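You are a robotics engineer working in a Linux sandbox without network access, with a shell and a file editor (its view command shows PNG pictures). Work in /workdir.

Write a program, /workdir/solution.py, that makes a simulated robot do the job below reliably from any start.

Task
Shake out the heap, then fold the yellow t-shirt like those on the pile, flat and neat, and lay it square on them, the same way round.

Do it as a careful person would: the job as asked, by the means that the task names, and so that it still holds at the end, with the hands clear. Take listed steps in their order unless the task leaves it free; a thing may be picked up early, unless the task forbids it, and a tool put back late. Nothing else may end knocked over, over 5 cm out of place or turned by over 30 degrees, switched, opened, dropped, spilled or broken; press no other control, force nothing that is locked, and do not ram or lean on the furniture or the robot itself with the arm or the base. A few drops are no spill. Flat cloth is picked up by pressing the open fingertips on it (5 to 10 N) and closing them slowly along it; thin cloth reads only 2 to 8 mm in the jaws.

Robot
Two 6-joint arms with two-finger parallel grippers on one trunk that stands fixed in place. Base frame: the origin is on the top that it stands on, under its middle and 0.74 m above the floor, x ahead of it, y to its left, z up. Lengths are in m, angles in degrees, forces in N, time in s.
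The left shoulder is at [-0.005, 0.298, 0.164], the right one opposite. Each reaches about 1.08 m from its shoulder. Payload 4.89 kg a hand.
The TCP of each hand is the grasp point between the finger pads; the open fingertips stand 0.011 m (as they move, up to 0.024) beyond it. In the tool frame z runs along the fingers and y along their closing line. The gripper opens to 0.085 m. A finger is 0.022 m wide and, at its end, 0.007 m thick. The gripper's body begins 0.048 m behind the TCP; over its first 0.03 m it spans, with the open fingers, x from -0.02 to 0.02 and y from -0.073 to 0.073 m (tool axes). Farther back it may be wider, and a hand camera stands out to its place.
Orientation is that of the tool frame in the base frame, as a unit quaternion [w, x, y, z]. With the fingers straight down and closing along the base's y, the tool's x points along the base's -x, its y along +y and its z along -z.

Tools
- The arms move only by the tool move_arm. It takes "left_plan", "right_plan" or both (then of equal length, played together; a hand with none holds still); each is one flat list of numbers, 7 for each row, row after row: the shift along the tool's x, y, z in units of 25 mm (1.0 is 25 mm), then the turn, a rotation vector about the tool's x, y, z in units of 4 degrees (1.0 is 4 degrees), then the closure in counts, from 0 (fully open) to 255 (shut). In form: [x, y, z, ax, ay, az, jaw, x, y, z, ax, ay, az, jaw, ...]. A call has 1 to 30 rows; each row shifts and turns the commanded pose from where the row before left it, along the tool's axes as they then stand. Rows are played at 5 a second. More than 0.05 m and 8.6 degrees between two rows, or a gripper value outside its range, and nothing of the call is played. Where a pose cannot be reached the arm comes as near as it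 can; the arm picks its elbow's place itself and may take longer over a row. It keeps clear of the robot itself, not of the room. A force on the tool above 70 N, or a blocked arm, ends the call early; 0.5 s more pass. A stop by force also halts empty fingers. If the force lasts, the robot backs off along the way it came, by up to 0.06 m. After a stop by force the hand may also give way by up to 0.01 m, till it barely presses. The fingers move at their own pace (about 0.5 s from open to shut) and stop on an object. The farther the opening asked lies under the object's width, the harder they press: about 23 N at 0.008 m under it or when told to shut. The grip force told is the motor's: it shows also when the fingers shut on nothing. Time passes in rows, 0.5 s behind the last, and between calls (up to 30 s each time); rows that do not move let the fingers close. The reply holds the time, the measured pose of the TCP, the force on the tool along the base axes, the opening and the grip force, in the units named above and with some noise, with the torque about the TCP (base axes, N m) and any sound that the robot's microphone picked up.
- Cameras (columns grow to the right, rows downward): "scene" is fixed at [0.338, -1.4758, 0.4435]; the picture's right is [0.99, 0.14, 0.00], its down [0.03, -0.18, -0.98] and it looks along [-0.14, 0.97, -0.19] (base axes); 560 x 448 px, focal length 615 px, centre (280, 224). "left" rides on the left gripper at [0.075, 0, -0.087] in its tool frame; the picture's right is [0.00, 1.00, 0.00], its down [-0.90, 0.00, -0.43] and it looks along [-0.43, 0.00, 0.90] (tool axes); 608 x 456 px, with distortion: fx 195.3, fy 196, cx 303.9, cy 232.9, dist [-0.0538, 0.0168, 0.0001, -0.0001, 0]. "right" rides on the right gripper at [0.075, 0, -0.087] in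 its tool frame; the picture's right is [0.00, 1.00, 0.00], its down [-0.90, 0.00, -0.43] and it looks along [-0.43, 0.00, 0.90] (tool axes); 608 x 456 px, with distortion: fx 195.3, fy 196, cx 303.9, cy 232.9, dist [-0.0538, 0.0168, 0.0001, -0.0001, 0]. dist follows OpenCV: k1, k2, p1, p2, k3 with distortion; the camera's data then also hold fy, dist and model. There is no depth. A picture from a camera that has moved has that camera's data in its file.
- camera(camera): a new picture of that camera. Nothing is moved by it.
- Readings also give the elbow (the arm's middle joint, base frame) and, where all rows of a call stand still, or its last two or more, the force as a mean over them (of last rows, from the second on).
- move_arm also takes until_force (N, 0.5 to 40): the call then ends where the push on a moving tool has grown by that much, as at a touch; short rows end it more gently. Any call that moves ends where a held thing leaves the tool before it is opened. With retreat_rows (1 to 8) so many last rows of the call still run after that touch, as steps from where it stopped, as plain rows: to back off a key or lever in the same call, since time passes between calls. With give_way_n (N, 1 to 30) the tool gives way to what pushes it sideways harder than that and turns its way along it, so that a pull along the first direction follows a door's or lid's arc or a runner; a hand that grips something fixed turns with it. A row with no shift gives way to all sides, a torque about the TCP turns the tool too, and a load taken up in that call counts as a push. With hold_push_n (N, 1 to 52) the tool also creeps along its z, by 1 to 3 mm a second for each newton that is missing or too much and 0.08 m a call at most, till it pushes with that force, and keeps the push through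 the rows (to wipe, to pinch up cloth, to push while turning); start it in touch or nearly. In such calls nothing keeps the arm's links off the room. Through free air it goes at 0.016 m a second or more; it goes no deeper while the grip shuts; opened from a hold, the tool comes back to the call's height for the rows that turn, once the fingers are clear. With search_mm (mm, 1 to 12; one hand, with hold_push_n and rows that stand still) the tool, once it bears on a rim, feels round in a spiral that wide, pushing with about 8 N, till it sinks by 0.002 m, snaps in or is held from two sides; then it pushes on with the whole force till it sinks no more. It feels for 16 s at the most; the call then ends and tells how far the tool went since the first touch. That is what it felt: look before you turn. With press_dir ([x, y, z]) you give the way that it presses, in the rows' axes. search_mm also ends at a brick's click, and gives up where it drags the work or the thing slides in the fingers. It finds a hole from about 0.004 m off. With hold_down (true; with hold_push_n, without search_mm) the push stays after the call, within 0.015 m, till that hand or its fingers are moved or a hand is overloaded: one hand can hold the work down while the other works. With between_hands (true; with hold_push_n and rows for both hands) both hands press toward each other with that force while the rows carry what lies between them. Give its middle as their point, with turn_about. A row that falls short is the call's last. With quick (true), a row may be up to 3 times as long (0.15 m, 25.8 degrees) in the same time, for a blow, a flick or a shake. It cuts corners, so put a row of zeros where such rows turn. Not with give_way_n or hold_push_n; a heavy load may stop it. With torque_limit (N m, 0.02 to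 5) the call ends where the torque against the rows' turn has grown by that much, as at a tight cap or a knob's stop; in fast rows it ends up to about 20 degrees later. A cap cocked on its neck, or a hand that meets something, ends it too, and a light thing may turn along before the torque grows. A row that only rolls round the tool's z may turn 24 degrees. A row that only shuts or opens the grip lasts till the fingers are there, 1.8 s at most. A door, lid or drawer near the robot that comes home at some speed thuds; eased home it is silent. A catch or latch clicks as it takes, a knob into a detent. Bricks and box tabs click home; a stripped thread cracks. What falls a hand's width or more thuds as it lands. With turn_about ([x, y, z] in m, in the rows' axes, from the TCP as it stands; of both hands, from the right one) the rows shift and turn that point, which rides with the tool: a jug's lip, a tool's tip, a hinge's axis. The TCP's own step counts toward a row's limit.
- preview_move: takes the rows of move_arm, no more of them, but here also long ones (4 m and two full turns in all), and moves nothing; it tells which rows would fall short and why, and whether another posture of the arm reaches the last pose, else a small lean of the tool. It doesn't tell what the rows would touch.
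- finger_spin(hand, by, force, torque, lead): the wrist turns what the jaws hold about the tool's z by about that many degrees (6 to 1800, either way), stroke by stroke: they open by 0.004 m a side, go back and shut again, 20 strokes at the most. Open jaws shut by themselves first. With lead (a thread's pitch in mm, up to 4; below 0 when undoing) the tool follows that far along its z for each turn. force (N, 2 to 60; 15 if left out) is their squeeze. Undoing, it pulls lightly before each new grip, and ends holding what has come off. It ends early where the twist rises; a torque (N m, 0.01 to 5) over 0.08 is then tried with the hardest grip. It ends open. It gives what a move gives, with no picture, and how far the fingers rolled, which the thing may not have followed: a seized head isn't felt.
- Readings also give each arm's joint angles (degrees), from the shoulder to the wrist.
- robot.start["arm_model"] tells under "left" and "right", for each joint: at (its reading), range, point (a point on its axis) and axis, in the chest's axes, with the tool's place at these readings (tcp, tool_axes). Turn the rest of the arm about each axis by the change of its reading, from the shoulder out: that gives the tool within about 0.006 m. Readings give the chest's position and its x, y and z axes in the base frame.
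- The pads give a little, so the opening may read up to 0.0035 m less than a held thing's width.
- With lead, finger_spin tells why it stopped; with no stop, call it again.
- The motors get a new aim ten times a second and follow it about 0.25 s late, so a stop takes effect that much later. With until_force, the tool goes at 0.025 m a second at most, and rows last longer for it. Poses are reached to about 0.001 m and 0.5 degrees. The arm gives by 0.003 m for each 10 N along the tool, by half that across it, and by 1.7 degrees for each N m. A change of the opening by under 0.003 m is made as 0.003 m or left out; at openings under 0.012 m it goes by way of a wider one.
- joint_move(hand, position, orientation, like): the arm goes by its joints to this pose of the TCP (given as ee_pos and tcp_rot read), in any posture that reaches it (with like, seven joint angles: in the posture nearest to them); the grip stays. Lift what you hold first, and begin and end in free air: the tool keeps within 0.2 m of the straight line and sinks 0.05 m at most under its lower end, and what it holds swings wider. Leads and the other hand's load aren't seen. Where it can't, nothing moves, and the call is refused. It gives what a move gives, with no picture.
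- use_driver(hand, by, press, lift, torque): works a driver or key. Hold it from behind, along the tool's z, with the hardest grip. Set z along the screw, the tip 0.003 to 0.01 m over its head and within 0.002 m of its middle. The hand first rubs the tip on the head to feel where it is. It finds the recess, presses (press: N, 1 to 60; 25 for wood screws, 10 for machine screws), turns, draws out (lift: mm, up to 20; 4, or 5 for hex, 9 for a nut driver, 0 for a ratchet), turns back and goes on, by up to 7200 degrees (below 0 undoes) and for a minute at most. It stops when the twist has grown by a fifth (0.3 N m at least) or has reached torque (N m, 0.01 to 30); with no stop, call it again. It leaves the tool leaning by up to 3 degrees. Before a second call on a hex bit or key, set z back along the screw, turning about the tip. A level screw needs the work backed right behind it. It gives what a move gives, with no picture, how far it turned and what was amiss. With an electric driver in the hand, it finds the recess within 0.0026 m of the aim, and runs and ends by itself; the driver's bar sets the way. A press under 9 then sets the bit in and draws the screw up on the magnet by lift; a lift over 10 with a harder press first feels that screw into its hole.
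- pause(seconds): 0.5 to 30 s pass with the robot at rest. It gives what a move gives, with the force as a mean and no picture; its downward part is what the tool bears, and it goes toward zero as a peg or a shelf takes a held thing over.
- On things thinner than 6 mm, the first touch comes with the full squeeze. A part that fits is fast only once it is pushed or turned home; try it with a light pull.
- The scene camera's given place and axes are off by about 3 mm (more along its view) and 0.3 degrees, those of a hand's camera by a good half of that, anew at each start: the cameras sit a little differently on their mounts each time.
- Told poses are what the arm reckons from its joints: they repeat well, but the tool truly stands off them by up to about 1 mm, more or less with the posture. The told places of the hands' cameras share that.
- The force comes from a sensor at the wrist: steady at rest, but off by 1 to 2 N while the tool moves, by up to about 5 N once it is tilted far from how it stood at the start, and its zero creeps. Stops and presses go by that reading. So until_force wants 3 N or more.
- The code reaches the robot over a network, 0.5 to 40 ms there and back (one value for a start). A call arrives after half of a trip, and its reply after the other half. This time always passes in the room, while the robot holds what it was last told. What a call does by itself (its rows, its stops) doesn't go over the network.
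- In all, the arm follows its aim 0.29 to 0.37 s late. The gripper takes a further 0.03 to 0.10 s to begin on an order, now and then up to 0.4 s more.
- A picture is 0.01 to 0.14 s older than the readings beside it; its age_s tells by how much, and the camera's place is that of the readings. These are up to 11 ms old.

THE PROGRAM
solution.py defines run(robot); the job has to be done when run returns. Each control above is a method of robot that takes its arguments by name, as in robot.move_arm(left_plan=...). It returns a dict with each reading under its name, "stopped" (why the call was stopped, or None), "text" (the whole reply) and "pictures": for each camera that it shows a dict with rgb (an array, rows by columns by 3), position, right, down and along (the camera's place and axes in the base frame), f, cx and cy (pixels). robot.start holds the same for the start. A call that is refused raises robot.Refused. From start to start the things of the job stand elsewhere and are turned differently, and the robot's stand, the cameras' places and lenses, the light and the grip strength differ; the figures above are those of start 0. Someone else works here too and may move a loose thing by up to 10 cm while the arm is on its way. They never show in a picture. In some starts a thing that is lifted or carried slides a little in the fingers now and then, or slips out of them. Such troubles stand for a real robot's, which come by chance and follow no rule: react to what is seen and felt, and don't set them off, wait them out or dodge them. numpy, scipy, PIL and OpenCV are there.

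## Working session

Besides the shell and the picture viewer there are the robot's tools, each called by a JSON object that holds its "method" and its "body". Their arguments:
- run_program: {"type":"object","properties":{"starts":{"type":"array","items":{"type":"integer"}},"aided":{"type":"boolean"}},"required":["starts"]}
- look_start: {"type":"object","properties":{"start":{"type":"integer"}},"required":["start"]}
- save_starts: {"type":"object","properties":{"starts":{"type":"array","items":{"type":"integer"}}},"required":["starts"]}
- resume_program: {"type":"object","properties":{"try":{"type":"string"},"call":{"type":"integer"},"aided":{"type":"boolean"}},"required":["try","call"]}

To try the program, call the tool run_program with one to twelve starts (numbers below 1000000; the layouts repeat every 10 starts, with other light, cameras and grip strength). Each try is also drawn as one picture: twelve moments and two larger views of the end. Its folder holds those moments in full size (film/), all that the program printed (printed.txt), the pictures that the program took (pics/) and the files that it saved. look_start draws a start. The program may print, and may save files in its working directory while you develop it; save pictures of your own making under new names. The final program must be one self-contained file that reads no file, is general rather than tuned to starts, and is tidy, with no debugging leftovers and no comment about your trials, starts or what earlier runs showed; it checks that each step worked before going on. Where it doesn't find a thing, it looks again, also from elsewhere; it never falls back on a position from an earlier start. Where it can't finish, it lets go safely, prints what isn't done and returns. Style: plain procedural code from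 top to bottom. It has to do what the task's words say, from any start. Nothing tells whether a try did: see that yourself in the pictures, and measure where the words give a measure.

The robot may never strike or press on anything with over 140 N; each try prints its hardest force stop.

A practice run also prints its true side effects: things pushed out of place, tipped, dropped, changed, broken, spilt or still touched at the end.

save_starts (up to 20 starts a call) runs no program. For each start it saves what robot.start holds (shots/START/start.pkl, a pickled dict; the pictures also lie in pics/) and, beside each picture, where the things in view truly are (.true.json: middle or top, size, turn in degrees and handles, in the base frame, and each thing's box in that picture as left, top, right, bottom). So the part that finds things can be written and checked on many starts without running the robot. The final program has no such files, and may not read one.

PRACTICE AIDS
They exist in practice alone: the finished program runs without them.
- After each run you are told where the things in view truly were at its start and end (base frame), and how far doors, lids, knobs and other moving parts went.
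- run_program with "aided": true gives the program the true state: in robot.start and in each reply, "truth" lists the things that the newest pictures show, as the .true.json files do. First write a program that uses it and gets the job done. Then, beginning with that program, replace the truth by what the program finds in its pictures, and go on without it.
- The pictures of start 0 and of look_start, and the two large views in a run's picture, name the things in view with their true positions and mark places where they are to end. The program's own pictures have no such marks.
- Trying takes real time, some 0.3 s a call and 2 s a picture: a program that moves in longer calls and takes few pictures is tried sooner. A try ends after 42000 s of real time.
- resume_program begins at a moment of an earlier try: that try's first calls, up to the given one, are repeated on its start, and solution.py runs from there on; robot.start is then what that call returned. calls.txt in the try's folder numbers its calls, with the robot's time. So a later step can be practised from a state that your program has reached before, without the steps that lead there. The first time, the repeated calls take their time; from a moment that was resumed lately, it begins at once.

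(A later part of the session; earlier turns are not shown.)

```bash
cd /workdir/dev; ls -la . parts; wc -l parts/*
```

```text
.:
total 240
drwxr-xr-x 3 agent agent  4096 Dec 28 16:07 .
drwxr-xr-x 7 agent agent  4096 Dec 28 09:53 ..
-rw-r--r-- 1 agent agent  2467 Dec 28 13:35 arm.py
-rw-r--r-- 1 agent agent  3214 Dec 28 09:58 base.py
-rwxr-xr-x 1 agent agent   215 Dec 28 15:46 build.sh
-rw-r--r-- 1 agent agent 17384 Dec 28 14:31 cloth.py
-rw-r--r-- 1 agent agent   586 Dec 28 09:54 e1.py
-rw-r--r-- 1 agent agent   992 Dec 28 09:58 e2.py
-rw-r--r-- 1 agent agent  5936 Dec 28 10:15 e3.py
-rw-r--r-- 1 agent agent   521 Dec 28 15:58 ex.py
-rw-r--r-- 1 agent agent  1022 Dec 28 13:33 exp.py
-rw-r--r-- 1 agent agent  3158 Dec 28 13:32 f1.py
-rw-r--r-- 1 agent agent  2200 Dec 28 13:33 f2.py
-rw-r--r-- 1 agent agent  1130 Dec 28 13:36 f3.py
-rw-r--r-- 1 agent agent  1091 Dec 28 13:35 f4.py
-rw-r--r-- 1 agent agent   514 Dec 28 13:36 f5.py
-rw-r--r-- 1 agent agent  2154 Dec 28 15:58 full.py
-rw-r--r-- 1 agent agent  1062 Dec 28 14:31 g1.py
-rw-r--r-- 1 agent agent  1307 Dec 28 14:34 g2.py
-rw-r--r-- 1 agent agent  2723 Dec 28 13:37 geo.py
-rw-r--r-- 1 agent agent  2422 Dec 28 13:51 geo2.py
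-rw-r--r-- 1 agent agent  2320 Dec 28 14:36 geo3.py
-rw-r--r-- 1 agent agent  1981 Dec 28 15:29 geo4.py
-rw-r--r-- 1 agent agent  9389 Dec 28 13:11 jit.py
-rw-r--r-- 1 agent agent  1383 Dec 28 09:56 kin.py
-rw-r--r-- 1 agent agent  5992 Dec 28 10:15 lib1.py
-rw-r--r-- 1 agent agent 14640 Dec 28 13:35 mock.py
-rw-r--r-- 1 agent agent  2883 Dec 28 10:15 mock0.py
-rw-r--r-- 1 agent agent   529 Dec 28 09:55 mont.py
drwxr-xr-x 2 agent agent  4096 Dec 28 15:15 parts
-rw-r--r-- 1 agent agent  5952 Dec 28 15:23 rend.py
-rw-r--r-- 1 agent agent   431 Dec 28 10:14 seg.py
-rw-r--r-- 1 agent agent   835 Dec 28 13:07 sheet1.py
-rw-r--r-- 1 agent agent   777 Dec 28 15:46 smoke.py
-rw-r--r-- 1 agent agent  1724 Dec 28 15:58 stage.py
-rw-r--r-- 1 agent agent   291 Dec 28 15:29 sub.py
-rw-r--r-- 1 agent agent  1637 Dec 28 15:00 t1.py
-rw-r--r-- 1 agent agent   685 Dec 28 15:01 t2.py
-rw-r--r-- 1 agent agent   469 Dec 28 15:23 t3.py
-rw-r--r-- 1 agent agent   793 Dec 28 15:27 t4.py
-rw-r--r-- 1 agent agent  1280 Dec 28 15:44 t5.py
-rw-r--r-- 1 agent agent   358 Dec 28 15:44 t6.py
-rw-r--r-- 1 agent agent   488 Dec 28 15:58 t7.py
-rw-r--r-- 1 agent agent   465 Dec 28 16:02 t8.py
-rw-r--r-- 1 agent agent  1034 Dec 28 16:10 t9.py
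-rw-r--r-- 1 agent agent  1953 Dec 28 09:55 vis.py
-rw-r--r-- 1 agent agent  1334 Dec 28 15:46 z_a.py
-rw-r--r-- 1 agent agent  3845 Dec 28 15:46 z_log.py

parts:
total 68
drwxr-xr-x 2 agent agent  4096 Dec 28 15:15 .
drwxr-xr-x 3 agent agent  4096 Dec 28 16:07 ..
-rw-r--r-- 1 agent agent  2897 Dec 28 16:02 a_head.py
-rw-r--r-- 1 agent agent  8420 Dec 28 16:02 b_plan.py
-rw-r--r-- 1 agent agent  7095 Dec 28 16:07 c_move.py
-rw-r--r-- 1 agent agent  9256 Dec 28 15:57 d_see.py
-rw-r--r-- 1 agent agent 17199 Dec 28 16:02 e_steps.py
-rw-r--r-- 1 agent agent  2562 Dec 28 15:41 f_run.py
   87 parts/a_head.py
  169 parts/b_plan.py
  156 parts/c_move.py
  183 parts/d_see.py
  359 parts/e_steps.py
   70 parts/f_run.py
 1024 total
```

```bash
cd /workdir/dev; cat parts/a_head.py parts/b_plan.py parts/c_move.py
```

```text
"""Shake out a heaped t-shirt, fold it like those on the pile and lay it on them."""
import itertools

import cv2
import numpy as np
from scipy import interpolate, ndimage, optimize, stats
from scipy.spatial.transform import Rotation

# Hand 0 is the left one, hand 1 the right one.  A pose is [x, y, z, yaw, lean, roll, gap]:
# the point between the fingertips, the turn about the vertical, the tilt along the closing
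# line, the tilt about the closing line and the opening.
HANDS = ("left", "right")
SIDE = (1.0, -1.0)
UP = np.array([0.0, 0.0, 1.0])
FINGERS_DOWN = np.diag([-1.0, 1.0, -1.0])
WALL_X = 0.70

# The table's top as a grid of cells.
CELL = 0.002
GRID = np.stack(np.meshgrid(np.arange(-0.07, 0.696, CELL), np.arange(-0.47, 0.55, CELL), indexing="ij"), -1)
PILE_TOP = 0.042

# Half of the shirt's pattern: across from its middle, and down from the top of its collar.
NECK, SHOULDER, SLEEVE = (0.052, 0.0), (0.135, 0.038), (0.243, 0.11)
CUFF, ARMPIT, HEM = (0.19, 0.187), (0.158, 0.178), (0.157, 0.415)
FOLD_LINES = [(53, 0.2), (127, 0.2), (0, 0), (180, 0), (27, 0.046), (153, 0.046), (-90, -0.11)]
PATTERN_ORIGIN = np.array([0.3, -0.17])

# Where the shirt is spread for folding (x, y, the collar's heading), and how its edges are pinched.
SPREAD_POSE = np.array([0.365, 0.11, 102.0])
GAP, BITE, STROKE, LAY_HEIGHT = 0.04, 0.025, 0.025, 0.008
LONG_SPAN, FLAT, CLOSING_ROWS = 0.435, 0.008, 1
ROUNDS, PATIENCE = 14, 600
SIDE_ALLOWANCE, HALF_ALLOWANCE = 0.022, 0.0
SQUARE = 0.02
TRAIL, PACKET_GAP, PACKET_BITE, PACKET_LEAD = 0.15, 0.06, 0.01, 0.025

# The arms and the camera mast as capsules.
LINK_RADII = np.array([0.068, 0.062, 0.055, 0.06, 0.042, 0.043, 0.043, 0.043, 0.02, 0.02])
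MAST = np.array([[[-0.01, -0.02, 0.1], [-0.19, -0.02, 0.9]],
                 [[0.0, 0.01, 0.0], [0.0, 0.01, 0.03]],
                 [[-0.07, 0.0, 0.115], [0.015, 0.0, 0.115]]])
MAST_RADII = np.array([0.016, 0.042, 0.035])

# How far the planner may shift each number of a pose.
FIXED = (0, 0, 0, 0, 0, 0)
ON_CLOTH = (0, 0, 0, 0, 0, 6)
SET_DOWN = (0, 0, 0, 8, 8, 12)
CARRY = (0, 0, 0, 30, 25, 25)
LOOSE = (0.02, 0.02, 0.01, 30, 25, 25)
VIEW = (0.02, 0.02, 0.02, 10, 5, 5)
FREE = (0.08, 0.08, 0.05, 40, 25, 25)

state = {}


def unit(v):
    return v / (np.linalg.norm(v, axis=-1, keepdims=True) + 1e-12)


def dot(a, b):
    return np.einsum("...i,...i", a, b)


def heading(degrees):
    return np.array([np.cos(np.radians(degrees)), np.sin(np.radians(degrees))])


def bearing(v):
    return np.degrees(np.arctan2(v[1], v[0]))


def wrap(degrees):
    return (degrees + 180) % 360 - 180


def nearest_way(axis, rough):
    """Of the two headings along an axis, the one that is nearer to the rough one."""
    return rough + wrap(2 * (axis - rough)) / 2


class Trouble(Exception):
    """A step did not work."""


class OutOfReach(Trouble):
    """The hands cannot get to where a step needs them."""


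# ---------------------------------------------------------------- planning

def finger_reach(gap):
    """How far the fingertips stand beyond the TCP at this opening."""
    return np.sqrt(0.0568 ** 2 - (gap / 2 - 0.0054) ** 2) - 0.0325


def tool_frame(poses):
    """TCP positions and rotation matrices of poses."""
    angles = poses[..., [3, 5, 4]].reshape(-1, 3)
    turn = Rotation.from_euler("ZYX", angles, degrees=True).as_matrix() @ FINGERS_DOWN
    turn = turn.reshape(poses.shape[:-1] + (3, 3))
    return poses[..., :3] - turn[..., 2] * finger_reach(poses[..., 6:]), turn


def arm_links(hand, poses):
    """The ends of an arm's links, and how far it is from the limits of its joints."""
    tcp, turn = tool_frame(poses)
    x, y, z = turn[..., 0], turn[..., 1], turn[..., 2]
    base = np.array([0.06, 0.42 * SIDE[hand], 0.164]) + 0 * tcp
    wrist = tcp - 0.242 * z
    out = wrist - base
    radius = np.hypot(out[..., 0], out[..., 1])
    pan = np.arctan2(out[..., 1], out[..., 0]) + SIDE[hand] * np.arcsin(np.minimum(0.134 / radius, 1))
    inward = SIDE[hand] * np.stack([np.sin(pan), -np.cos(pan), 0 * pan], -1)
    crossed = SIDE[hand] * np.cross(inward, z)
    back = -unit(crossed)
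    knuckle = wrist + 0.1 * back
    forearm_end = knuckle - 0.134 * inward
    span = np.linalg.norm(forearm_end - base, axis=-1, keepdims=True)
    way = (forearm_end - base) / span
    along = (0.425 ** 2 - 0.392 ** 2 + span ** 2) / (2 * span)
    rise = np.sqrt(np.maximum(0.425 ** 2 - along ** 2, 0))
    elbow = base + way * along + rise * SIDE[hand] * np.cross(inward, way)
    spread = (0.02 + 0.4 * poses[..., 6:]) * y
    links = [(base * [1, 1, 0], base), (base, base + 0.148 * inward),
             (base + 0.138 * inward, elbow + 0.138 * inward), (elbow + 0.148 * inward, elbow),
             (elbow, forearm_end), (forearm_end - 0.01 * inward, knuckle), (knuckle, wrist),
             (wrist - 0.01 * z, tcp - 0.115 * z), (tcp + 0.075 * x - 0.095 * z, tcp + 0.05 * x - 0.12 * z),
             (tcp - 0.06 * z + spread, tcp - 0.06 * z - spread)]
    twist = np.degrees(pan) - poses[..., 3]
    spin = twist + wrap(np.degrees(np.arctan2(dot(np.cross(back, x), z), dot(back, x))) - twist)
    limits = [0.812 - span[..., 0], span[..., 0] - 0.125, radius - 0.135,
              0.3 * (np.linalg.norm(crossed, axis=-1) - 0.2), 0.003 * (175 - np.abs(spin))]
    return np.stack([np.stack(link, -2) for link in links], -3), limits


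def capsule_gaps(first, first_radii, second, second_radii):
    """For each capsule of the first set, the room between it and the second set."""
    u = first[..., :, None, 1, :] - first[..., :, None, 0, :]
    v = second[..., None, :, 1, :] - second[..., None, :, 0, :]
    w = first[..., :, None, 0, :] - second[..., None, :, 0, :]
    uu, uv, vv, uw, vw = dot(u, u), dot(u, v), dot(v, v), dot(u, w), dot(v, w)
    s = np.clip((uv * vw - vv * uw) / (uu * vv - uv * uv + 1e-12), 0, 1)
    t = np.clip((uv * s + vw) / vv, 0, 1)
    s = np.clip((uv * t - uw) / uu, 0, 1)
    between = w + u * s[..., None] - v * t[..., None]
    return (np.sqrt(dot(between, between)) - second_radii).min(-1) - first_radii


def clearances(poses):
    """Room left, in metres, to everything that limits a pair of poses."""
    arms, room = [], []
    for hand in (0, 1):
        links, limits = arm_links(hand, poses[..., hand, :])
        arms.append(links[..., 1:, :, :])
        room += limits
        room.append(capsule_gaps(links[..., 2:, :, :], LINK_RADII[2:], MAST, MAST_RADII).min(-1))
        room.append(capsule_gaps(links[..., 6:, :, :], LINK_RADII[6:], links[..., :3, :, :], LINK_RADII[:3]).min(-1))
        room.append((WALL_X + 0.01 - links[..., 0].max(-1) - LINK_RADII).min(-1))
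        room.append((links[..., 2:, :, 2].min(-1) - LINK_RADII[2:]).min(-1) + 0.02)
    between = capsule_gaps(arms[0], LINK_RADII[1:], arms[1], LINK_RADII[1:]) - 0.01
    return np.concatenate([np.stack(room, -1), between], -1)


def plan(keys, freedom, wanted=0.035):
    """Shift the key poses within their freedom till the path between them is clear.

    Returns the new keys, the least clearance and the cost.
    """
    keys, freedom = np.array(keys, float), np.array(freedom, float)
    size = np.abs(np.diff(keys, axis=0))[..., :6] / [0.06, 0.06, 0.06, 20, 12, 12]
    places = np.concatenate([[0]] + [i + np.linspace(0, 1, int(s.max()) + 2)[1:] for i, s in enumerate(size)])
    blend = np.maximum(1 - np.abs(places[:, None] - np.arange(len(keys))), 0)
    nudge = np.tile([0.001, 0.001, 0.001, 0.3, 0.3, 0.3], 2)
    probes = np.pad(np.vstack([np.zeros(12), np.diag(nudge)]).reshape(13, 1, 2, 6), [(0, 0)] * 3 + [(0, 1)])
    index = np.arange(len(keys))
    smooth = np.linalg.cholesky(0.8 ** np.abs(index[:, None] - index))
    basis = np.einsum("kc,kj->kjc", freedom.reshape(-1, 12), smooth)
    weights = np.zeros((len(keys), 12))
    best = None
    for _ in range(14):
        shifted = keys.copy()
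        shifted[..., :6] += np.einsum("kjc,jc->kc", basis, weights).reshape(-1, 2, 6)
        room = clearances(np.einsum("sk,khc->shc", blend, shifted) + probes)
        lack = np.maximum(wanted - room[0], 0) / 0.003
        cost = (lack ** 2).sum() + (weights ** 2).sum()
        if best is None or cost < best[2]:
            best = shifted, room[0].min(), cost
        if not lack.any():
            break
        sample, item = np.nonzero(lack)
        slope = (room[1:, sample, item] - room[0, sample, item]).T / nudge / 0.003
        jacobian = np.einsum("mc,mk,kjc->mjc", slope, blend[sample], basis, optimize=True).reshape(len(sample), -1)
        normal = jacobian.T @ jacobian + 4 * np.eye(weights.size)
        step = np.linalg.solve(normal, jacobian.T @ lack[sample, item] - weights.ravel())
        weights += step.reshape(-1, 12) * 0.8 / max(0.8, np.abs(step).max())
    return best


def pose_at(point, z, yaw, lean=0.0, roll=0.0, gap=0.0):
    return np.array([point[0], point[1], z, yaw, lean, roll, gap])


def parked(hand, visited=None):
    """A pose out of the way, and farther off if the other hand visits places near this arm's foot."""
    if visited is not None and np.linalg.norm(visited[:, :2] - [0.06, 0.42 * SIDE[hand]], axis=1).min() < 0.4:
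        return pose_at((0.17, 0.84 * SIDE[hand]), 0.35, 30 * SIDE[hand], gap=0.04)
    return pose_at((0.42, 0.54 * SIDE[hand]), 0.28, -25 * SIDE[hand], gap=0.04)


def variants(hand, stroke):
    """The same stroke of the fingertips with the hand either way round, within the wrist's turn."""
    found = []
    for sign in (1, -1):
        poses = np.array(stroke)
        poses[:, 3] += 90 * (1 - sign)
        poses[:, 4:6] *= sign
        if state["holding"][hand]:
            poses[:, 3] += 360 * round((state["poses"][hand, 3] - poses[0, 3]) / 360)
            if abs(poses[0, 3] - state["poses"][hand, 3]) <= 90:
                poses[0] = state["poses"][hand]
                return [poses]
        else:
            middle = (poses[:, 3].max() + poses[:, 3].min()) / 2 + 45 * SIDE[hand]
            poses[:, 3] += wrap(middle) - middle
            found.append(poses)
    return found


def choose(options, freedom, either_way=True):
    """Plan the options, each a {hand: stroke}, till one is good; return it with its key poses.

    A hand without a stroke keeps out of the way, or stays where it is if it holds the shirt.
    """
    best = None
    for option in options:
        strokes, allowed = [], []
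        for hand in (0, 1):
            if hand in option:
                strokes.append(variants(hand, option[hand]) if either_way else [option[hand]])
                allowed.append([FIXED if state["holding"][hand] else freedom[0]] + freedom[1:])
            elif state["holding"][hand]:
                strokes.append([[state["poses"][hand]] * len(freedom)])
                allowed.append([FIXED] * len(freedom))
            else:
                strokes.append([[parked(hand, np.array(option[1 - hand]))] * len(freedom)])
                allowed.append([FREE] * len(freedom))
        for left, right in itertools.product(*strokes):
            keys, room, cost = plan(np.stack([left, right], 1), np.stack(allowed, 1))
            if best is None or cost < best[0]:
                best = cost, room, option, keys
        if best[0] < 8:
            break
    if best is None or best[1] < 0.014:
        raise OutOfReach("the hands cannot get there")
    return best[2], best[3]


# ---------------------------------------------------------------- moving

def take_readings(reply):
    state["reply"] = reply
    for hand, name in enumerate(HANDS):
        w, x, y, z = reply[name + "_tcp_rot"]
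        turn = Rotation.from_quat([x, y, z, w]).as_matrix()
        yaw, roll, lean = Rotation.from_matrix(turn @ FINGERS_DOWN).as_euler("ZYX", degrees=True)
        pose = state["poses"][hand]
        pose[:3] = np.array(reply[name + "_ee_pos"]) + turn[:, 2] * finger_reach(pose[6])
        joints = reply[name + "_joint angles"]
        twist = SIDE[hand] * (joints[6] - joints[0])
        pose[3:6] = twist + wrap(yaw - twist), lean, roll


def play(rows, hands, **options):
    """One call of move_arm through these poses."""
    limit = 3 if options.get("quick") else 1
    plans = {}
    for hand in hands:
        place, turn = tool_frame(state["poses"][hand])
        numbers = []
        for goal, goal_turn, gap in zip(*tool_frame(rows[:, hand]), rows[:, hand, 6]):
            shift = turn.T @ (goal - place)
            spin = Rotation.from_matrix(turn.T @ goal_turn).as_rotvec(degrees=True)
            shift *= min(1, 0.0498 * limit / (np.linalg.norm(shift) + 1e-9))
            spin *= min(1, 8.55 * limit / (np.linalg.norm(spin) + 1e-9))
            numbers += [*(shift / 0.025).tolist(), *(spin / 4).tolist(), int(round(255 * (1 - gap / 0.085)))]
            place, turn = place + turn @ shift, turn @ Rotation.from_rotvec(spin, degrees=True).as_matrix()
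        plans[HANDS[hand] + "_plan"] = numbers
        state["poses"][hand, 6] = rows[-1, hand, 6]
    take_readings(state["robot"].move_arm(**plans, **options))
    return state["reply"]["stopped"]


def follow(keys, step=0.047, hands=(0, 1), **options):
    """Move through the key poses, at most one step (m) a row.  Tells whether a touch ended it."""
    hands, rows, last = list(hands), [], state["poses"]
    for key, length in zip(keys, np.broadcast_to(step, len(keys))):
        places, turns = tool_frame(last + (key - last) * np.linspace(0, 1, 9)[:, None, None])
        way = np.linalg.norm(np.diff(places, axis=0), axis=-1)[:, hands].max()
        cosine = ((turns[1:] * turns[:-1]).sum((-1, -2))[:, hands].min() - 1) / 2
        count = max(1, int(np.ceil(8 * max(way / length, np.degrees(np.arccos(min(cosine, 1))) / (16 if options.get("quick") else 8.3)))))
        for i in range(1, count + 1):
            rows.append(last + (key - last) * i / count)
            rows[-1][:, 6] = key[:, 6]
        last = key
    for part in np.array_split(np.array(rows), (len(rows) + 29) // 30):
        stopped = play(part, hands, **options)
        for hand in (0, 1):
            if state["holding"][hand] and part[-1, hand, 6] == 0 and not has_cloth(hand):
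                raise Trouble("the shirt slipped out of the %s hand" % HANDS[hand])
        if stopped and "until_force" in options:
            return True
        if stopped:
            raise Trouble(stopped)
    if np.abs(state["poses"] - keys[-1])[hands, :3].max() > 0.04:
        raise Trouble("a hand did not get to its place")
    return False


def has_cloth(hand):
    return state["reply"][HANDS[hand] + "_opening"] > 0.0008


def travel(goal):
    """Go to a pair of poses through free air, round the other arm if need be."""
    start = state["poses"].copy()
    freedom = [[FIXED] * 2] + [[CARRY if held else FREE for held in state["holding"]]] * 2 + [[FIXED] * 2]
    best = None
    for detour in ((), (0,), (1,), (0, 1)):
        keys = start + (goal - start) * np.array([0, 0.3, 0.7, 1])[:, None, None]
        keys[1:, :, 6] = goal[:, 6]
        for hand in (0, 1):
            if not state["holding"][hand]:
                keys[1:3, hand, 2] = np.maximum(keys[1:3, hand, 2], 0.14)
                if hand in detour:
                    keys[1:3, hand, :3] = (keys[1:3, hand, :3] + parked(hand)[:3]) / 2
        result = plan(keys, freedom)
        if best is None or result[1] > best[1]:
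            best = result
        if best[1] > 0.02:
            break
    if best[1] < min(0.003, clearances(start).min() - 0.003):
        raise Trouble("there is no clear way for the arms")
    follow(best[0][1:], step=0.07, quick=True)


def pinch(key, hands, thick=False):
    """Press the open fingertips on the cloth at this pose and shut them along it, wider if they take none."""
    key, empty = key.copy(), list(hands)
    key[hands, 2] += 0.011 * np.abs(np.sin(np.radians(key[hands, 5])))
    for _ in range(3):
        above, shut = key.copy(), key.copy()
        above[empty, 2] += 0.035 if thick else 0.012
        shut[empty, 2] += 0.001
        shut[empty, 6] = 0
        if thick:
            follow([above], hands=empty)
            follow([key - [0, 0, 0.004, 0, 0, 0, 0]], hands=empty, until_force=5)
            shut[empty, :6] = state["poses"][empty, :6]
            shut[empty, 2] -= finger_reach(0.0) - finger_reach(key[empty, 6])
            play(np.array([state["poses"], shut, shut]), empty, hold_push_n=7)
        else:
            follow([above, key], step=(0.047, 0.007), hands=empty)
            play(np.linspace(key, shut, CLOSING_ROWS + 1)[1:], empty)
        for hand in empty:
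            state["holding"][hand] = has_cloth(hand)
        empty = [hand for hand in empty if not has_cloth(hand)]
        if not empty:
            return
        follow([state["poses"] + [0, 0, 0.015, 0, 0, 0, 0]], hands=empty)
        key[empty, 2] -= 0.001
        key[empty, 6] = np.minimum(key[empty, 6] + 0.02, 0.08)
    raise Trouble("the fingers took no cloth")


def let_go(hands, onward=None):
    """Open a little and draw the fingers away, first a short way onward to stroke the edge flat."""
    opened = state["poses"].copy()
    opened[hands, 6] = [0.016 + state["reply"][HANDS[hand] + "_opening"] for hand in hands]
    back = -tool_frame(opened)[1][hands, :, 2]
    away = opened.copy()
    away[hands, :3] += 0.03 * back if onward is None else np.append(STROKE * heading(onward), 0.002)
    clear = away.copy()
    clear[hands, :3] += 0.01 * back + 0.05 * UP
    for hand in hands:
        state["holding"][hand] = False
    freedom = [[allowed if hand in hands else FIXED for hand in (0, 1)] for allowed in (FIXED, SET_DOWN, CARRY)]
    follow(plan([opened, away, clear], freedom, 0.025)[0], step=(0.02, 0.015, 0.04), hands=hands)


def lift_and_shake(keys, hands):
    low = keys[-1].copy()
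    low[hands, 2] -= 0.07
    follow([*keys, keys[-1], low, keys[-1], low, keys[-1]], step=0.08, quick=True)


def spacing(poses):
    return np.linalg.norm(poses[..., 0, :3] - poses[..., 1, :3], axis=-1)


def spaced(keys, width):
    """These key poses with the fingertips of the two hands this far apart."""
    keys = np.array(keys)
    middle = keys[:, :, :3].mean(1, keepdims=True)
    keys[:, :, :3] = middle + unit(keys[:, :, :3] - middle) * width / 2
    return keys


def begin(robot):
    state.update(robot=robot, side_lays=0, holding=[False, False], poses=np.zeros((2, 7)))
    state["poses"][:, 6] = [min(robot.start[name + "_opening"], 0.085) for name in HANDS]
    take_readings(robot.start)
```

```bash
cd /workdir/dev; cat parts/d_see.py parts/f_run.py z_a.py z_log.py build.sh smoke.py
```

```text
# ---------------------------------------------------------------- seeing

def project(picture, points):
    ray = points - picture["position"]
    depth = np.maximum(ray @ picture["along"], 1e-3)
    x, y = ray @ picture["right"] / depth, ray @ picture["down"] / depth
    square = np.minimum(x * x + y * y, 6)
    bend = 1 + picture["dist"][0] * square + picture["dist"][1] * square ** 2
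    return ((x * bend * picture["f"] + picture["cx"]).astype(np.float32),
            (y * bend * picture["fy"] + picture["cy"]).astype(np.float32))


def morph(mask, operation, radius):
    kernel = cv2.getStructuringElement(cv2.MORPH_ELLIPSE, (2 * round(radius / CELL) + 1,) * 2)
    return cv2.morphologyEx(mask.astype(np.uint8), operation, kernel) > 0


def cells(points):
    return (points - GRID[0, 0]) / CELL


def signed_distance(mask):
    """For each cell, how far it lies outside of the mask (m); negative inside."""
    outside = cv2.distanceTransform((~mask).astype(np.uint8), cv2.DIST_L2, 5)
    inside = cv2.distanceTransform(mask.astype(np.uint8), cv2.DIST_L2, 5)
    return CELL * np.where(mask, 0.5 - inside, outside - 0.5)


def sample(field, points):
    return ndimage.map_coordinates(field, cells(points).T, order=1, mode="nearest")


def filled(polygon):
    corners = np.round(16 * cells(polygon)[:, ::-1]).astype(np.int32)
    return cv2.fillPoly(np.zeros(GRID.shape[:2], np.uint8), [corners], 1, shift=4) > 0


def top_view(picture, height):
    """The picture laid on the table's grid at this height, sorted into colours."""
    column, row = project(picture, np.dstack([GRID, np.full(GRID.shape[:2], height)]))
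    rows, columns = picture["rgb"].shape[:2]
    seen = (column > 1) & (column < columns - 2) & (row > 1) & (row < rows - 2)
    rgb = cv2.remap(picture["rgb"], column, row, cv2.INTER_LINEAR).astype(np.float32)
    rgb = cv2.GaussianBlur(rgb, (0, 0), 0.6) + 4
    table = seen & (rgb.max(2) < 1.35 * rgb.min(2)) & (rgb.sum(2) > 150)
    if table.sum() < 100:
        raise Trouble("the camera does not see the table")
    red, green, blue = np.moveaxis(rgb / np.median(rgb[table], 0), 2, 0)
    warm = seen & (red > 1.6 * blue) & (red > 0.3)
    red_band = morph(warm & (green < 0.58 * red), cv2.MORPH_OPEN, 0.004)
    blue_band = seen & (blue > 1.22 * red) & (green < 1.38 * red) & (blue > 0.4) & (signed_distance(red_band) < 0.07)
    stripes = morph(red_band | morph(blue_band, cv2.MORPH_OPEN, 0.004), cv2.MORPH_CLOSE, 0.026)
    cloth = ndimage.binary_fill_holes(morph(warm | stripes, cv2.MORPH_CLOSE, 0.006))
    return {"cloth": morph(cloth, cv2.MORPH_OPEN, 0.004), "red": red_band, "seen": seen,
            "dark": morph(red + green + blue < 1.15, cv2.MORPH_DILATE, 0.004),
            "eye": np.array(picture["position"]), "height": height}


def patches(view, without=False):
    """The separate pieces of cloth in a view, the largest first."""
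    labels, count = ndimage.label(morph(view["cloth"] & ~np.bool_(without), cv2.MORPH_OPEN, 0.004))
    found = []
    for label in range(1, count + 1):
        mask = labels == label
        if mask.sum() * CELL ** 2 < 0.006:
            continue
        contour = max(cv2.findContours(mask.astype(np.uint8), cv2.RETR_EXTERNAL, cv2.CHAIN_APPROX_NONE)[0], key=len)
        found.append({"points": GRID[mask], "outline": GRID[contour[::4, 0, 1], contour[::4, 0, 0]],
                      "distance": signed_distance(mask), "red": GRID[mask & view["red"]],
                      "centre": GRID[mask].mean(0), "area": mask.sum() * CELL ** 2,
                      "whole": view["seen"][morph(mask, cv2.MORPH_DILATE, 0.004)].all()})
    return sorted(found, key=lambda patch: -patch["area"])


def measure(patch, rough):
    """A patch as a box that is headed roughly this way: where its ends are, its size and how ragged it is."""
    points, direction, middle = patch["points"], rough, patch["centre"]
    for _ in range(3):
        along, across = (points - middle) @ heading(direction), (points - middle) @ heading(direction + 90)
        stations = np.linspace(along.min() + 0.025, along.max() - 0.04, 14)
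        slices = [across[np.abs(along - station) < 0.004] for station in stations]
        low, high = np.array([s.min(initial=1) for s in slices]), np.array([s.max(initial=-1) for s in slices])
        slope, offset = stats.theilslopes((low + high) / 2, stations)[:2]
        middle = middle + offset * heading(direction + 90)
        direction += np.degrees(np.arctan(slope))
    width = np.median(high - low) + CELL / 2
    back = np.median([along[np.abs(across - lane * width) < 0.004].min(initial=0) for lane in (-0.3, -0.15, 0, 0.15, 0.3)])
    front = np.mean([along[across * side > 0].max(initial=0) for side in (1, -1)])
    return {"heading": direction, "back": middle + back * heading(direction), "length": front - back, "width": width,
            "centre": middle + (back + front) / 2 * heading(direction),
            "ragged": max(np.abs(across).max() - width / 2, back - along.min()),
            "fill": patch["area"] / (width * (front - back))}


def corners(box):
    along, across = heading(box["heading"]) * box["length"] / 2, heading(box["heading"] + 90) * box["width"] / 2
    return box["centre"] + np.array([along + across, along - across, -along - across, across - along])


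def print_pose(patch, rough):
    """The middle of the print's red band, and the heading square to the band that is nearest to this one."""
    axis = bearing(np.linalg.eigh(np.cov(patch["red"].T))[1][:, 0])
    return patch["red"].mean(0), nearest_way(axis, rough)


def as_packet(patch):
    """A folded shirt's box, headed toward its collar, or None if the patch is no folded shirt."""
    if len(patch["red"]) * CELL ** 2 < 0.0012:
        return None
    middle, axis = print_pose(patch, bearing(patch["centre"] - patch["red"].mean(0)))
    box = measure(patch, wrap(axis))
    box["print"] = middle, wrap(axis)
    squarish = 0.9 < box["length"] / box["width"] < 1.7
    return box if patch["whole"] and squarish and box["fill"] > 0.85 and box["ragged"] < 0.03 else None


def pile_shadow(view):
    """The cells of a view that the pile covers."""
    foot = corners(state["pile"])
    eye = view["eye"]
    top = eye[:2] + (foot - eye[:2]) * (eye[2] - view["height"]) / (eye[2] - PILE_TOP)
    hull = cv2.convexHull(np.vstack([foot, top]).astype(np.float32))[:, 0]
    return morph(filled(hull), cv2.MORPH_DILATE, 0.012)


def place(pose, points):
    """Where points of the pattern lie for a pose (x, y, collar's heading, then perhaps a fold line)."""
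    points = np.array(points, float)
    if len(pose) > 3:
        normal = heading(pose[3])
        points = points - 2 * np.maximum(points @ normal - pose[4], 0)[..., None] * normal
    return pose[:2] + points @ np.array([heading(pose[2] - 90), -heading(pose[2])])


def misfit(pose, patch):
    """Distances from the patch's outline to the pattern's, and of the pattern's beyond the patch."""
    points = (patch["outline"] - pose[:2]) @ np.array([heading(pose[2] - 90), -heading(pose[2])]).T
    distance = sample(state["pattern"], points + PATTERN_ORIGIN)
    if len(pose) > 3:
        normal = heading(pose[3])
        beyond = points @ normal - pose[4]
        mirrored = sample(state["pattern"], points - 2 * beyond[:, None] * normal + PATTERN_ORIGIN)
        distance = np.maximum(np.minimum(distance, mirrored), beyond)
    return np.concatenate([distance + CELL / 2, np.maximum(sample(patch["distance"], place(pose, state["rim"])), 0)])


def refine(pose, patch):
    """The nearest pose that fits the patch best, and the root mean square of what is left."""
    scale = np.array([0.01, 0.01, 3, 3, 0.01])[:len(pose)]
    shift = optimize.least_squares(lambda s: misfit(pose + (s - 50) * scale, patch), np.full(len(pose), 50.0),
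                                   diff_step=1e-3, loss="soft_l1", f_scale=0.004, max_nfev=25).x
    pose = pose + (shift - 50) * scale
    return pose, np.sqrt(np.mean(misfit(pose, patch) ** 2))


def recognise(patch, folds):
    """Fit the pattern to a patch, starting from each of these fold lines; an empty one stands for none."""
    fits = []
    for fold in folds:
        guesses = []
        for direction in range(0, 360, 15):
            pose = np.array([0, 0, direction, *fold], float)
            pose[:2] = patch["centre"] - place(pose, state["rim"]).mean(0)
            guesses.append(pose)
        guesses.sort(key=lambda guess: np.abs(misfit(guess, patch)).sum())
        fits += [refine(guess, patch) for guess in guesses[:3]]
    return min(fits, key=lambda fit: fit[1])


def tip_near(patch, point, outward):
    """The point of the outline near this one that stands out farthest."""
    offsets = patch["outline"] - point
    return patch["outline"][np.argmax(offsets @ outward - 8 * dot(offsets, offsets))]


def draw_pattern():
    half = np.array([(0.0, 0.018), (0.03, 0.014), NECK, SHOULDER, SLEEVE, CUFF, ARMPIT, HEM])
    polygon = np.vstack([half, half[:0:-1] * [-1, 1]])
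    state["pattern"] = signed_distance(filled(polygon + PATTERN_ORIGIN))
    state["rim"] = np.vstack([np.linspace(a, b, int(np.linalg.norm(b - a) / 0.015) + 1, endpoint=False)
                              for a, b in zip(polygon, np.roll(polygon, -1, 0))])


# ---------------------------------------------------------------- the job

def put_down():
    """Lay down whatever the hands still hold, and let go of it."""
    held = [hand for hand in (0, 1) if state["holding"][hand] and has_cloth(hand)]
    state["holding"] = [hand in held for hand in (0, 1)]
    try:
        if held and state["poses"][held, 2].max() > 0.14:
            if len(held) == 2:
                let_go([held.pop()])
            stroke = [state["poses"][held[0]]] + trailing_stroke(held[0])
            keys = choose([{held[0]: stroke}], [FIXED, LOOSE, LOOSE, SET_DOWN])[1]
            travel(keys[0])
            follow(keys[1:])
        elif held:
            low = state["poses"].copy()
            on_pile = signed_distance(filled(corners(state["pile"])))
            low[held, 2] = np.minimum(low[held, 2], 0.03 + PILE_TOP * (sample(on_pile, low[held, :2]) < 0.06))
            follow([low], hands=held)
    finally:
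        if held:
            let_go(held)


def one_round(spot):
    """Look at the shirt and take it as far as it goes; returns what is still to be done, or None."""
    shirt = find_shirt(spot)
    packet = neat_packet(shirt)
    if not packet:
        state["undone"] = "the shirt is not spread out, not folded and not on the pile"
        pose = next_spreading_step(shirt)
        if pose is None:
            return
        state["undone"] = "the shirt is not folded neatly and not on the pile"
        shirt = fold(shirt, pose)
        packet = neat_packet(shirt)
        check(packet, "the folded shirt is not neat")
    state["undone"] = "the folded shirt does not lie square on the pile"
    find_pile()
    draw_onto_pile(shirt, packet)
    for _ in range(3):
        patch, box = packet_on_pile(packet)
        if overhang(box) < SQUARE:
            state["undone"] = None
            return
        shift_on_pile(patch, box)


def run(robot):
    begin(robot)
    draw_pattern()
    state["undone"], spot = "the pile was not found", None
    for _ in range(ROUNDS):
        try:
            put_down()
            if not state["undone"] or state["reply"]["clock"] > PATIENCE:
                break
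            if spot is None:
                heap = shirt_in(find_pile(), 0.02)
                spot = heap["centre"] if heap else (0.15, -0.2)
            else:
                spot = (0.41, -0.1)
            one_round(spot)
        except (Trouble, robot.Refused) as trouble:
            print("Going back a step:", trouble)
    put_down()
    if state["undone"]:
        print("Not done:", state["undone"])


# ================================================================ practice settings (not part of the program)
SPREAD_HOURS, FOLD_HOURS = 2.9, 3.9
def variant(number):
    k = number % 12
    gap, bite = [(0.04, 0.025), (0.03, 0.03), (0.04, 0.042)][k % 3]
    return dict(GAP=gap, BITE=bite, STROKE=[0.025, 0.0][k // 3 % 2], CLOSING_ROWS=[1, 3][k // 6], PACKET_BITE=[0.01, 0.033][k % 2])
def is_flat(shirt, pose, error):
    return error < (0.007 if state['side_lays'] < 2 else 0.013 if hours() < 2.3 else 0.02)
def check(good, otherwise):
    if not good:
        say('CHECK FAILED', otherwise)
        if 'side' not in otherwise: raise Trouble(otherwise)
strict_packet = neat_packet
def neat_packet(shirt):
    packet = strict_packet(shirt)
    if not packet and 'not folded neatly' in state['undone'] and len(shirt['red']) > 200 and shirt['area'] < 0.06:
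        middle, axis = print_pose(shirt, -75); packet = measure(shirt, axis); packet['print'] = middle, axis; say('LENIENT PACKET', rounded(packet))
    return packet
strict_shift = shift_on_pile
def shift_on_pile(patch, box):
    if LOG['folded']: raise TimeUp('second shift')
    LOG['folded'] = True; strict_shift(patch, box)
strict_on_pile = packet_on_pile
def packet_on_pile(packet):
    try: return strict_on_pile(packet)
    except Trouble as e: raise TimeUp(str(e))


# ================================================================ practice log (not part of the program)
import os, pickle, time
np.set_printoptions(precision=3, suppress=True, linewidth=250)
G = globals(); LOG = dict(n=0, t0=time.time(), where=[], folded=False)
class TimeUp(BaseException): pass
def hours(): return (time.time() - LOG['t0']) / 3600
def say(*a): print('%6.1f %5.0f #%-3d' % (state['reply']['clock'], hours() * 3600, LOG['n']), *a, flush=True)
class Logged:
    def __init__(s, robot): s.r, s.start, s.Refused = robot, robot.start, robot.Refused
    def camera(s, camera, tag=None):
        r = s.r.camera(camera=camera); LOG['n'] += 1; pic = dict(r['pictures'][camera]); tag = tag or LOG['where'][-1]
        pic['png'] = cv2.imencode('.png', pic.pop('rgb')[:, :, ::-1])[1]
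        pickle.dump(dict(pic=pic, truth=r.get('truth'), clock=state['reply']['clock'], poses=state['poses'].copy(), where=list(LOG['where']), pile=state.get('pile')), open('log_%03d_%s_%s.pkl' % (LOG['n'], tag, camera), 'wb'))
        if tag in ('look', 'end'):
            for t in r.get('truth') or []: say('   truth', {k: v for k, v in t.items() if k != 'corners'})
        return r
    def move_arm(s, **k):
        r = s.r.move_arm(**k); LOG['n'] += 1; state['reply'] = r; w = LOG['where']
        extra = [l for l in r['text'].split('\n') if not l.startswith(('clock', 'left_', 'right_', 'chest', 'head pan')) and 'joints allow' not in l]
        busy = any(state['holding']) or w[-1:] in (['pinch'], ['let_go'])
        if busy or extra: say('   ', '/'.join(w[-2:]), len(k.get('left_plan', k.get('right_plan'))) // 7, *['| %s %s F %s %.4f' % (h[0], r[h + '_ee_pos'], r[h + '_contact_force'], r[h + '_opening']) for h in HANDS if h + '_plan' in k], *extra)
        if busy:
            for c in ['scene'] * (w[-1] != 'pinch') + [h for h in HANDS if h + '_plan' in k]: s.camera(c, 'x-' + w[-1])
        return r
def traced(name, before=None, after=None):
    f = G[name]
    def g(*a, **k):
        if before: before(*a)
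        LOG['where'].append(name)
        try: r = f(*a, **k)
        except Trouble as e:
            say(name, 'TROUBLE', e); raise
        finally: LOG['where'].pop()
        if after: after(r, *a)
        return r
    G[name] = g
def cap(limit, name):
    def before(*a):
        if hours() > limit and not any(state['holding']): raise TimeUp(name)
        say('>>', name, *[np.round(x, 3).tolist() for x in a if isinstance(x, (int, np.ndarray))])
    return before
def rounded(box): return {k: np.round(v, 3).tolist() for k, v in box.items() if k != 'print'}
for name in ('look', 'pinch', 'let_go', 'still_there', 'lay_down', 'lift_and_shake', 'travel', 'take'): traced(name)
for name in ('draw_out', 'spread_between_ends', 'lay_sideways'): traced(name, cap(SPREAD_HOURS, name))
for name in ('fold_over', 'draw_onto_pile', 'shift_on_pile'): traced(name, cap(FOLD_HOURS, name))
traced('recognise', None, lambda r, p, f: say('   fit', r[0], '%.1f mm' % (r[1] * 1000), 'red', len(p['red']), 'area %.4f' % p['area']))
traced('find_pile', None, lambda r: say('   pile', rounded(state['pile'])))
traced('packet_on_pile', None, lambda r, p: say('   on pile', rounded(r[1]), 'overhang %.3f' % overhang(r[1])))
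traced('fold_in_half', lambda s, strip: say('   strip', rounded(strip)))
traced('neat_packet', None, lambda r, s: as_packet(s) and say('   packet', rounded(as_packet(s)), bool(r)))
traced('far_ends', None, lambda r, s, o: say('   span %.3f' % np.linalg.norm(r[0] - o)))
job = run
def run(robot):
    here = os.getcwd(); number = int(here.split('start')[-1]) if 'start' in here else 0
    chosen = variant(number); G.update(chosen); print(chosen); logged = Logged(robot)
    try: job(logged)
    except TimeUp as e: print('TIME UP before', e)
    logged.camera('scene', 'end'); logged.camera('left', 'end'); say('end')
#!/bin/sh
# build.sh [settings]: the program, with the practice log if settings are named
cd /workdir/dev; cat parts/[a-f]_*.py > ../solution.py
[ -n "$1" ] && cat $1 z_log.py >> ../solution.py
wc -l ../solution.py
"""smoke.py seed...: the built solution.py on the offline cloth"""
import mock,sys,os,io,contextlib,traceback,time,numpy as np
from multiprocessing import Pool
def one(seed):
    d='/tmp/smoke/start%d'%seed; os.system('rm -rf %s; mkdir -p %s'%(d,d)); os.chdir(d); g={}; exec(open('/workdir/solution.py').read(),g); t=time.time()
    m=mock.Mock(seed,mock.Cloth(h=0.016,dt=0.001,B=4e-6),slip=float(os.environ.get('SLIP',0))); g['PATIENCE']=int(os.environ.get('PATIENCE',300))
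    with open('printed.txt','w') as out, contextlib.redirect_stdout(out):
        try: g['run'](m)
        except Exception: traceback.print_exc(file=out)
        print('t=%.0f awake %.0f cpu %.0f'%(m.t,m.awake,time.time()-t))
if __name__=='__main__': Pool(2).map(one,[int(a) for a in sys.argv[1:]],1)
```

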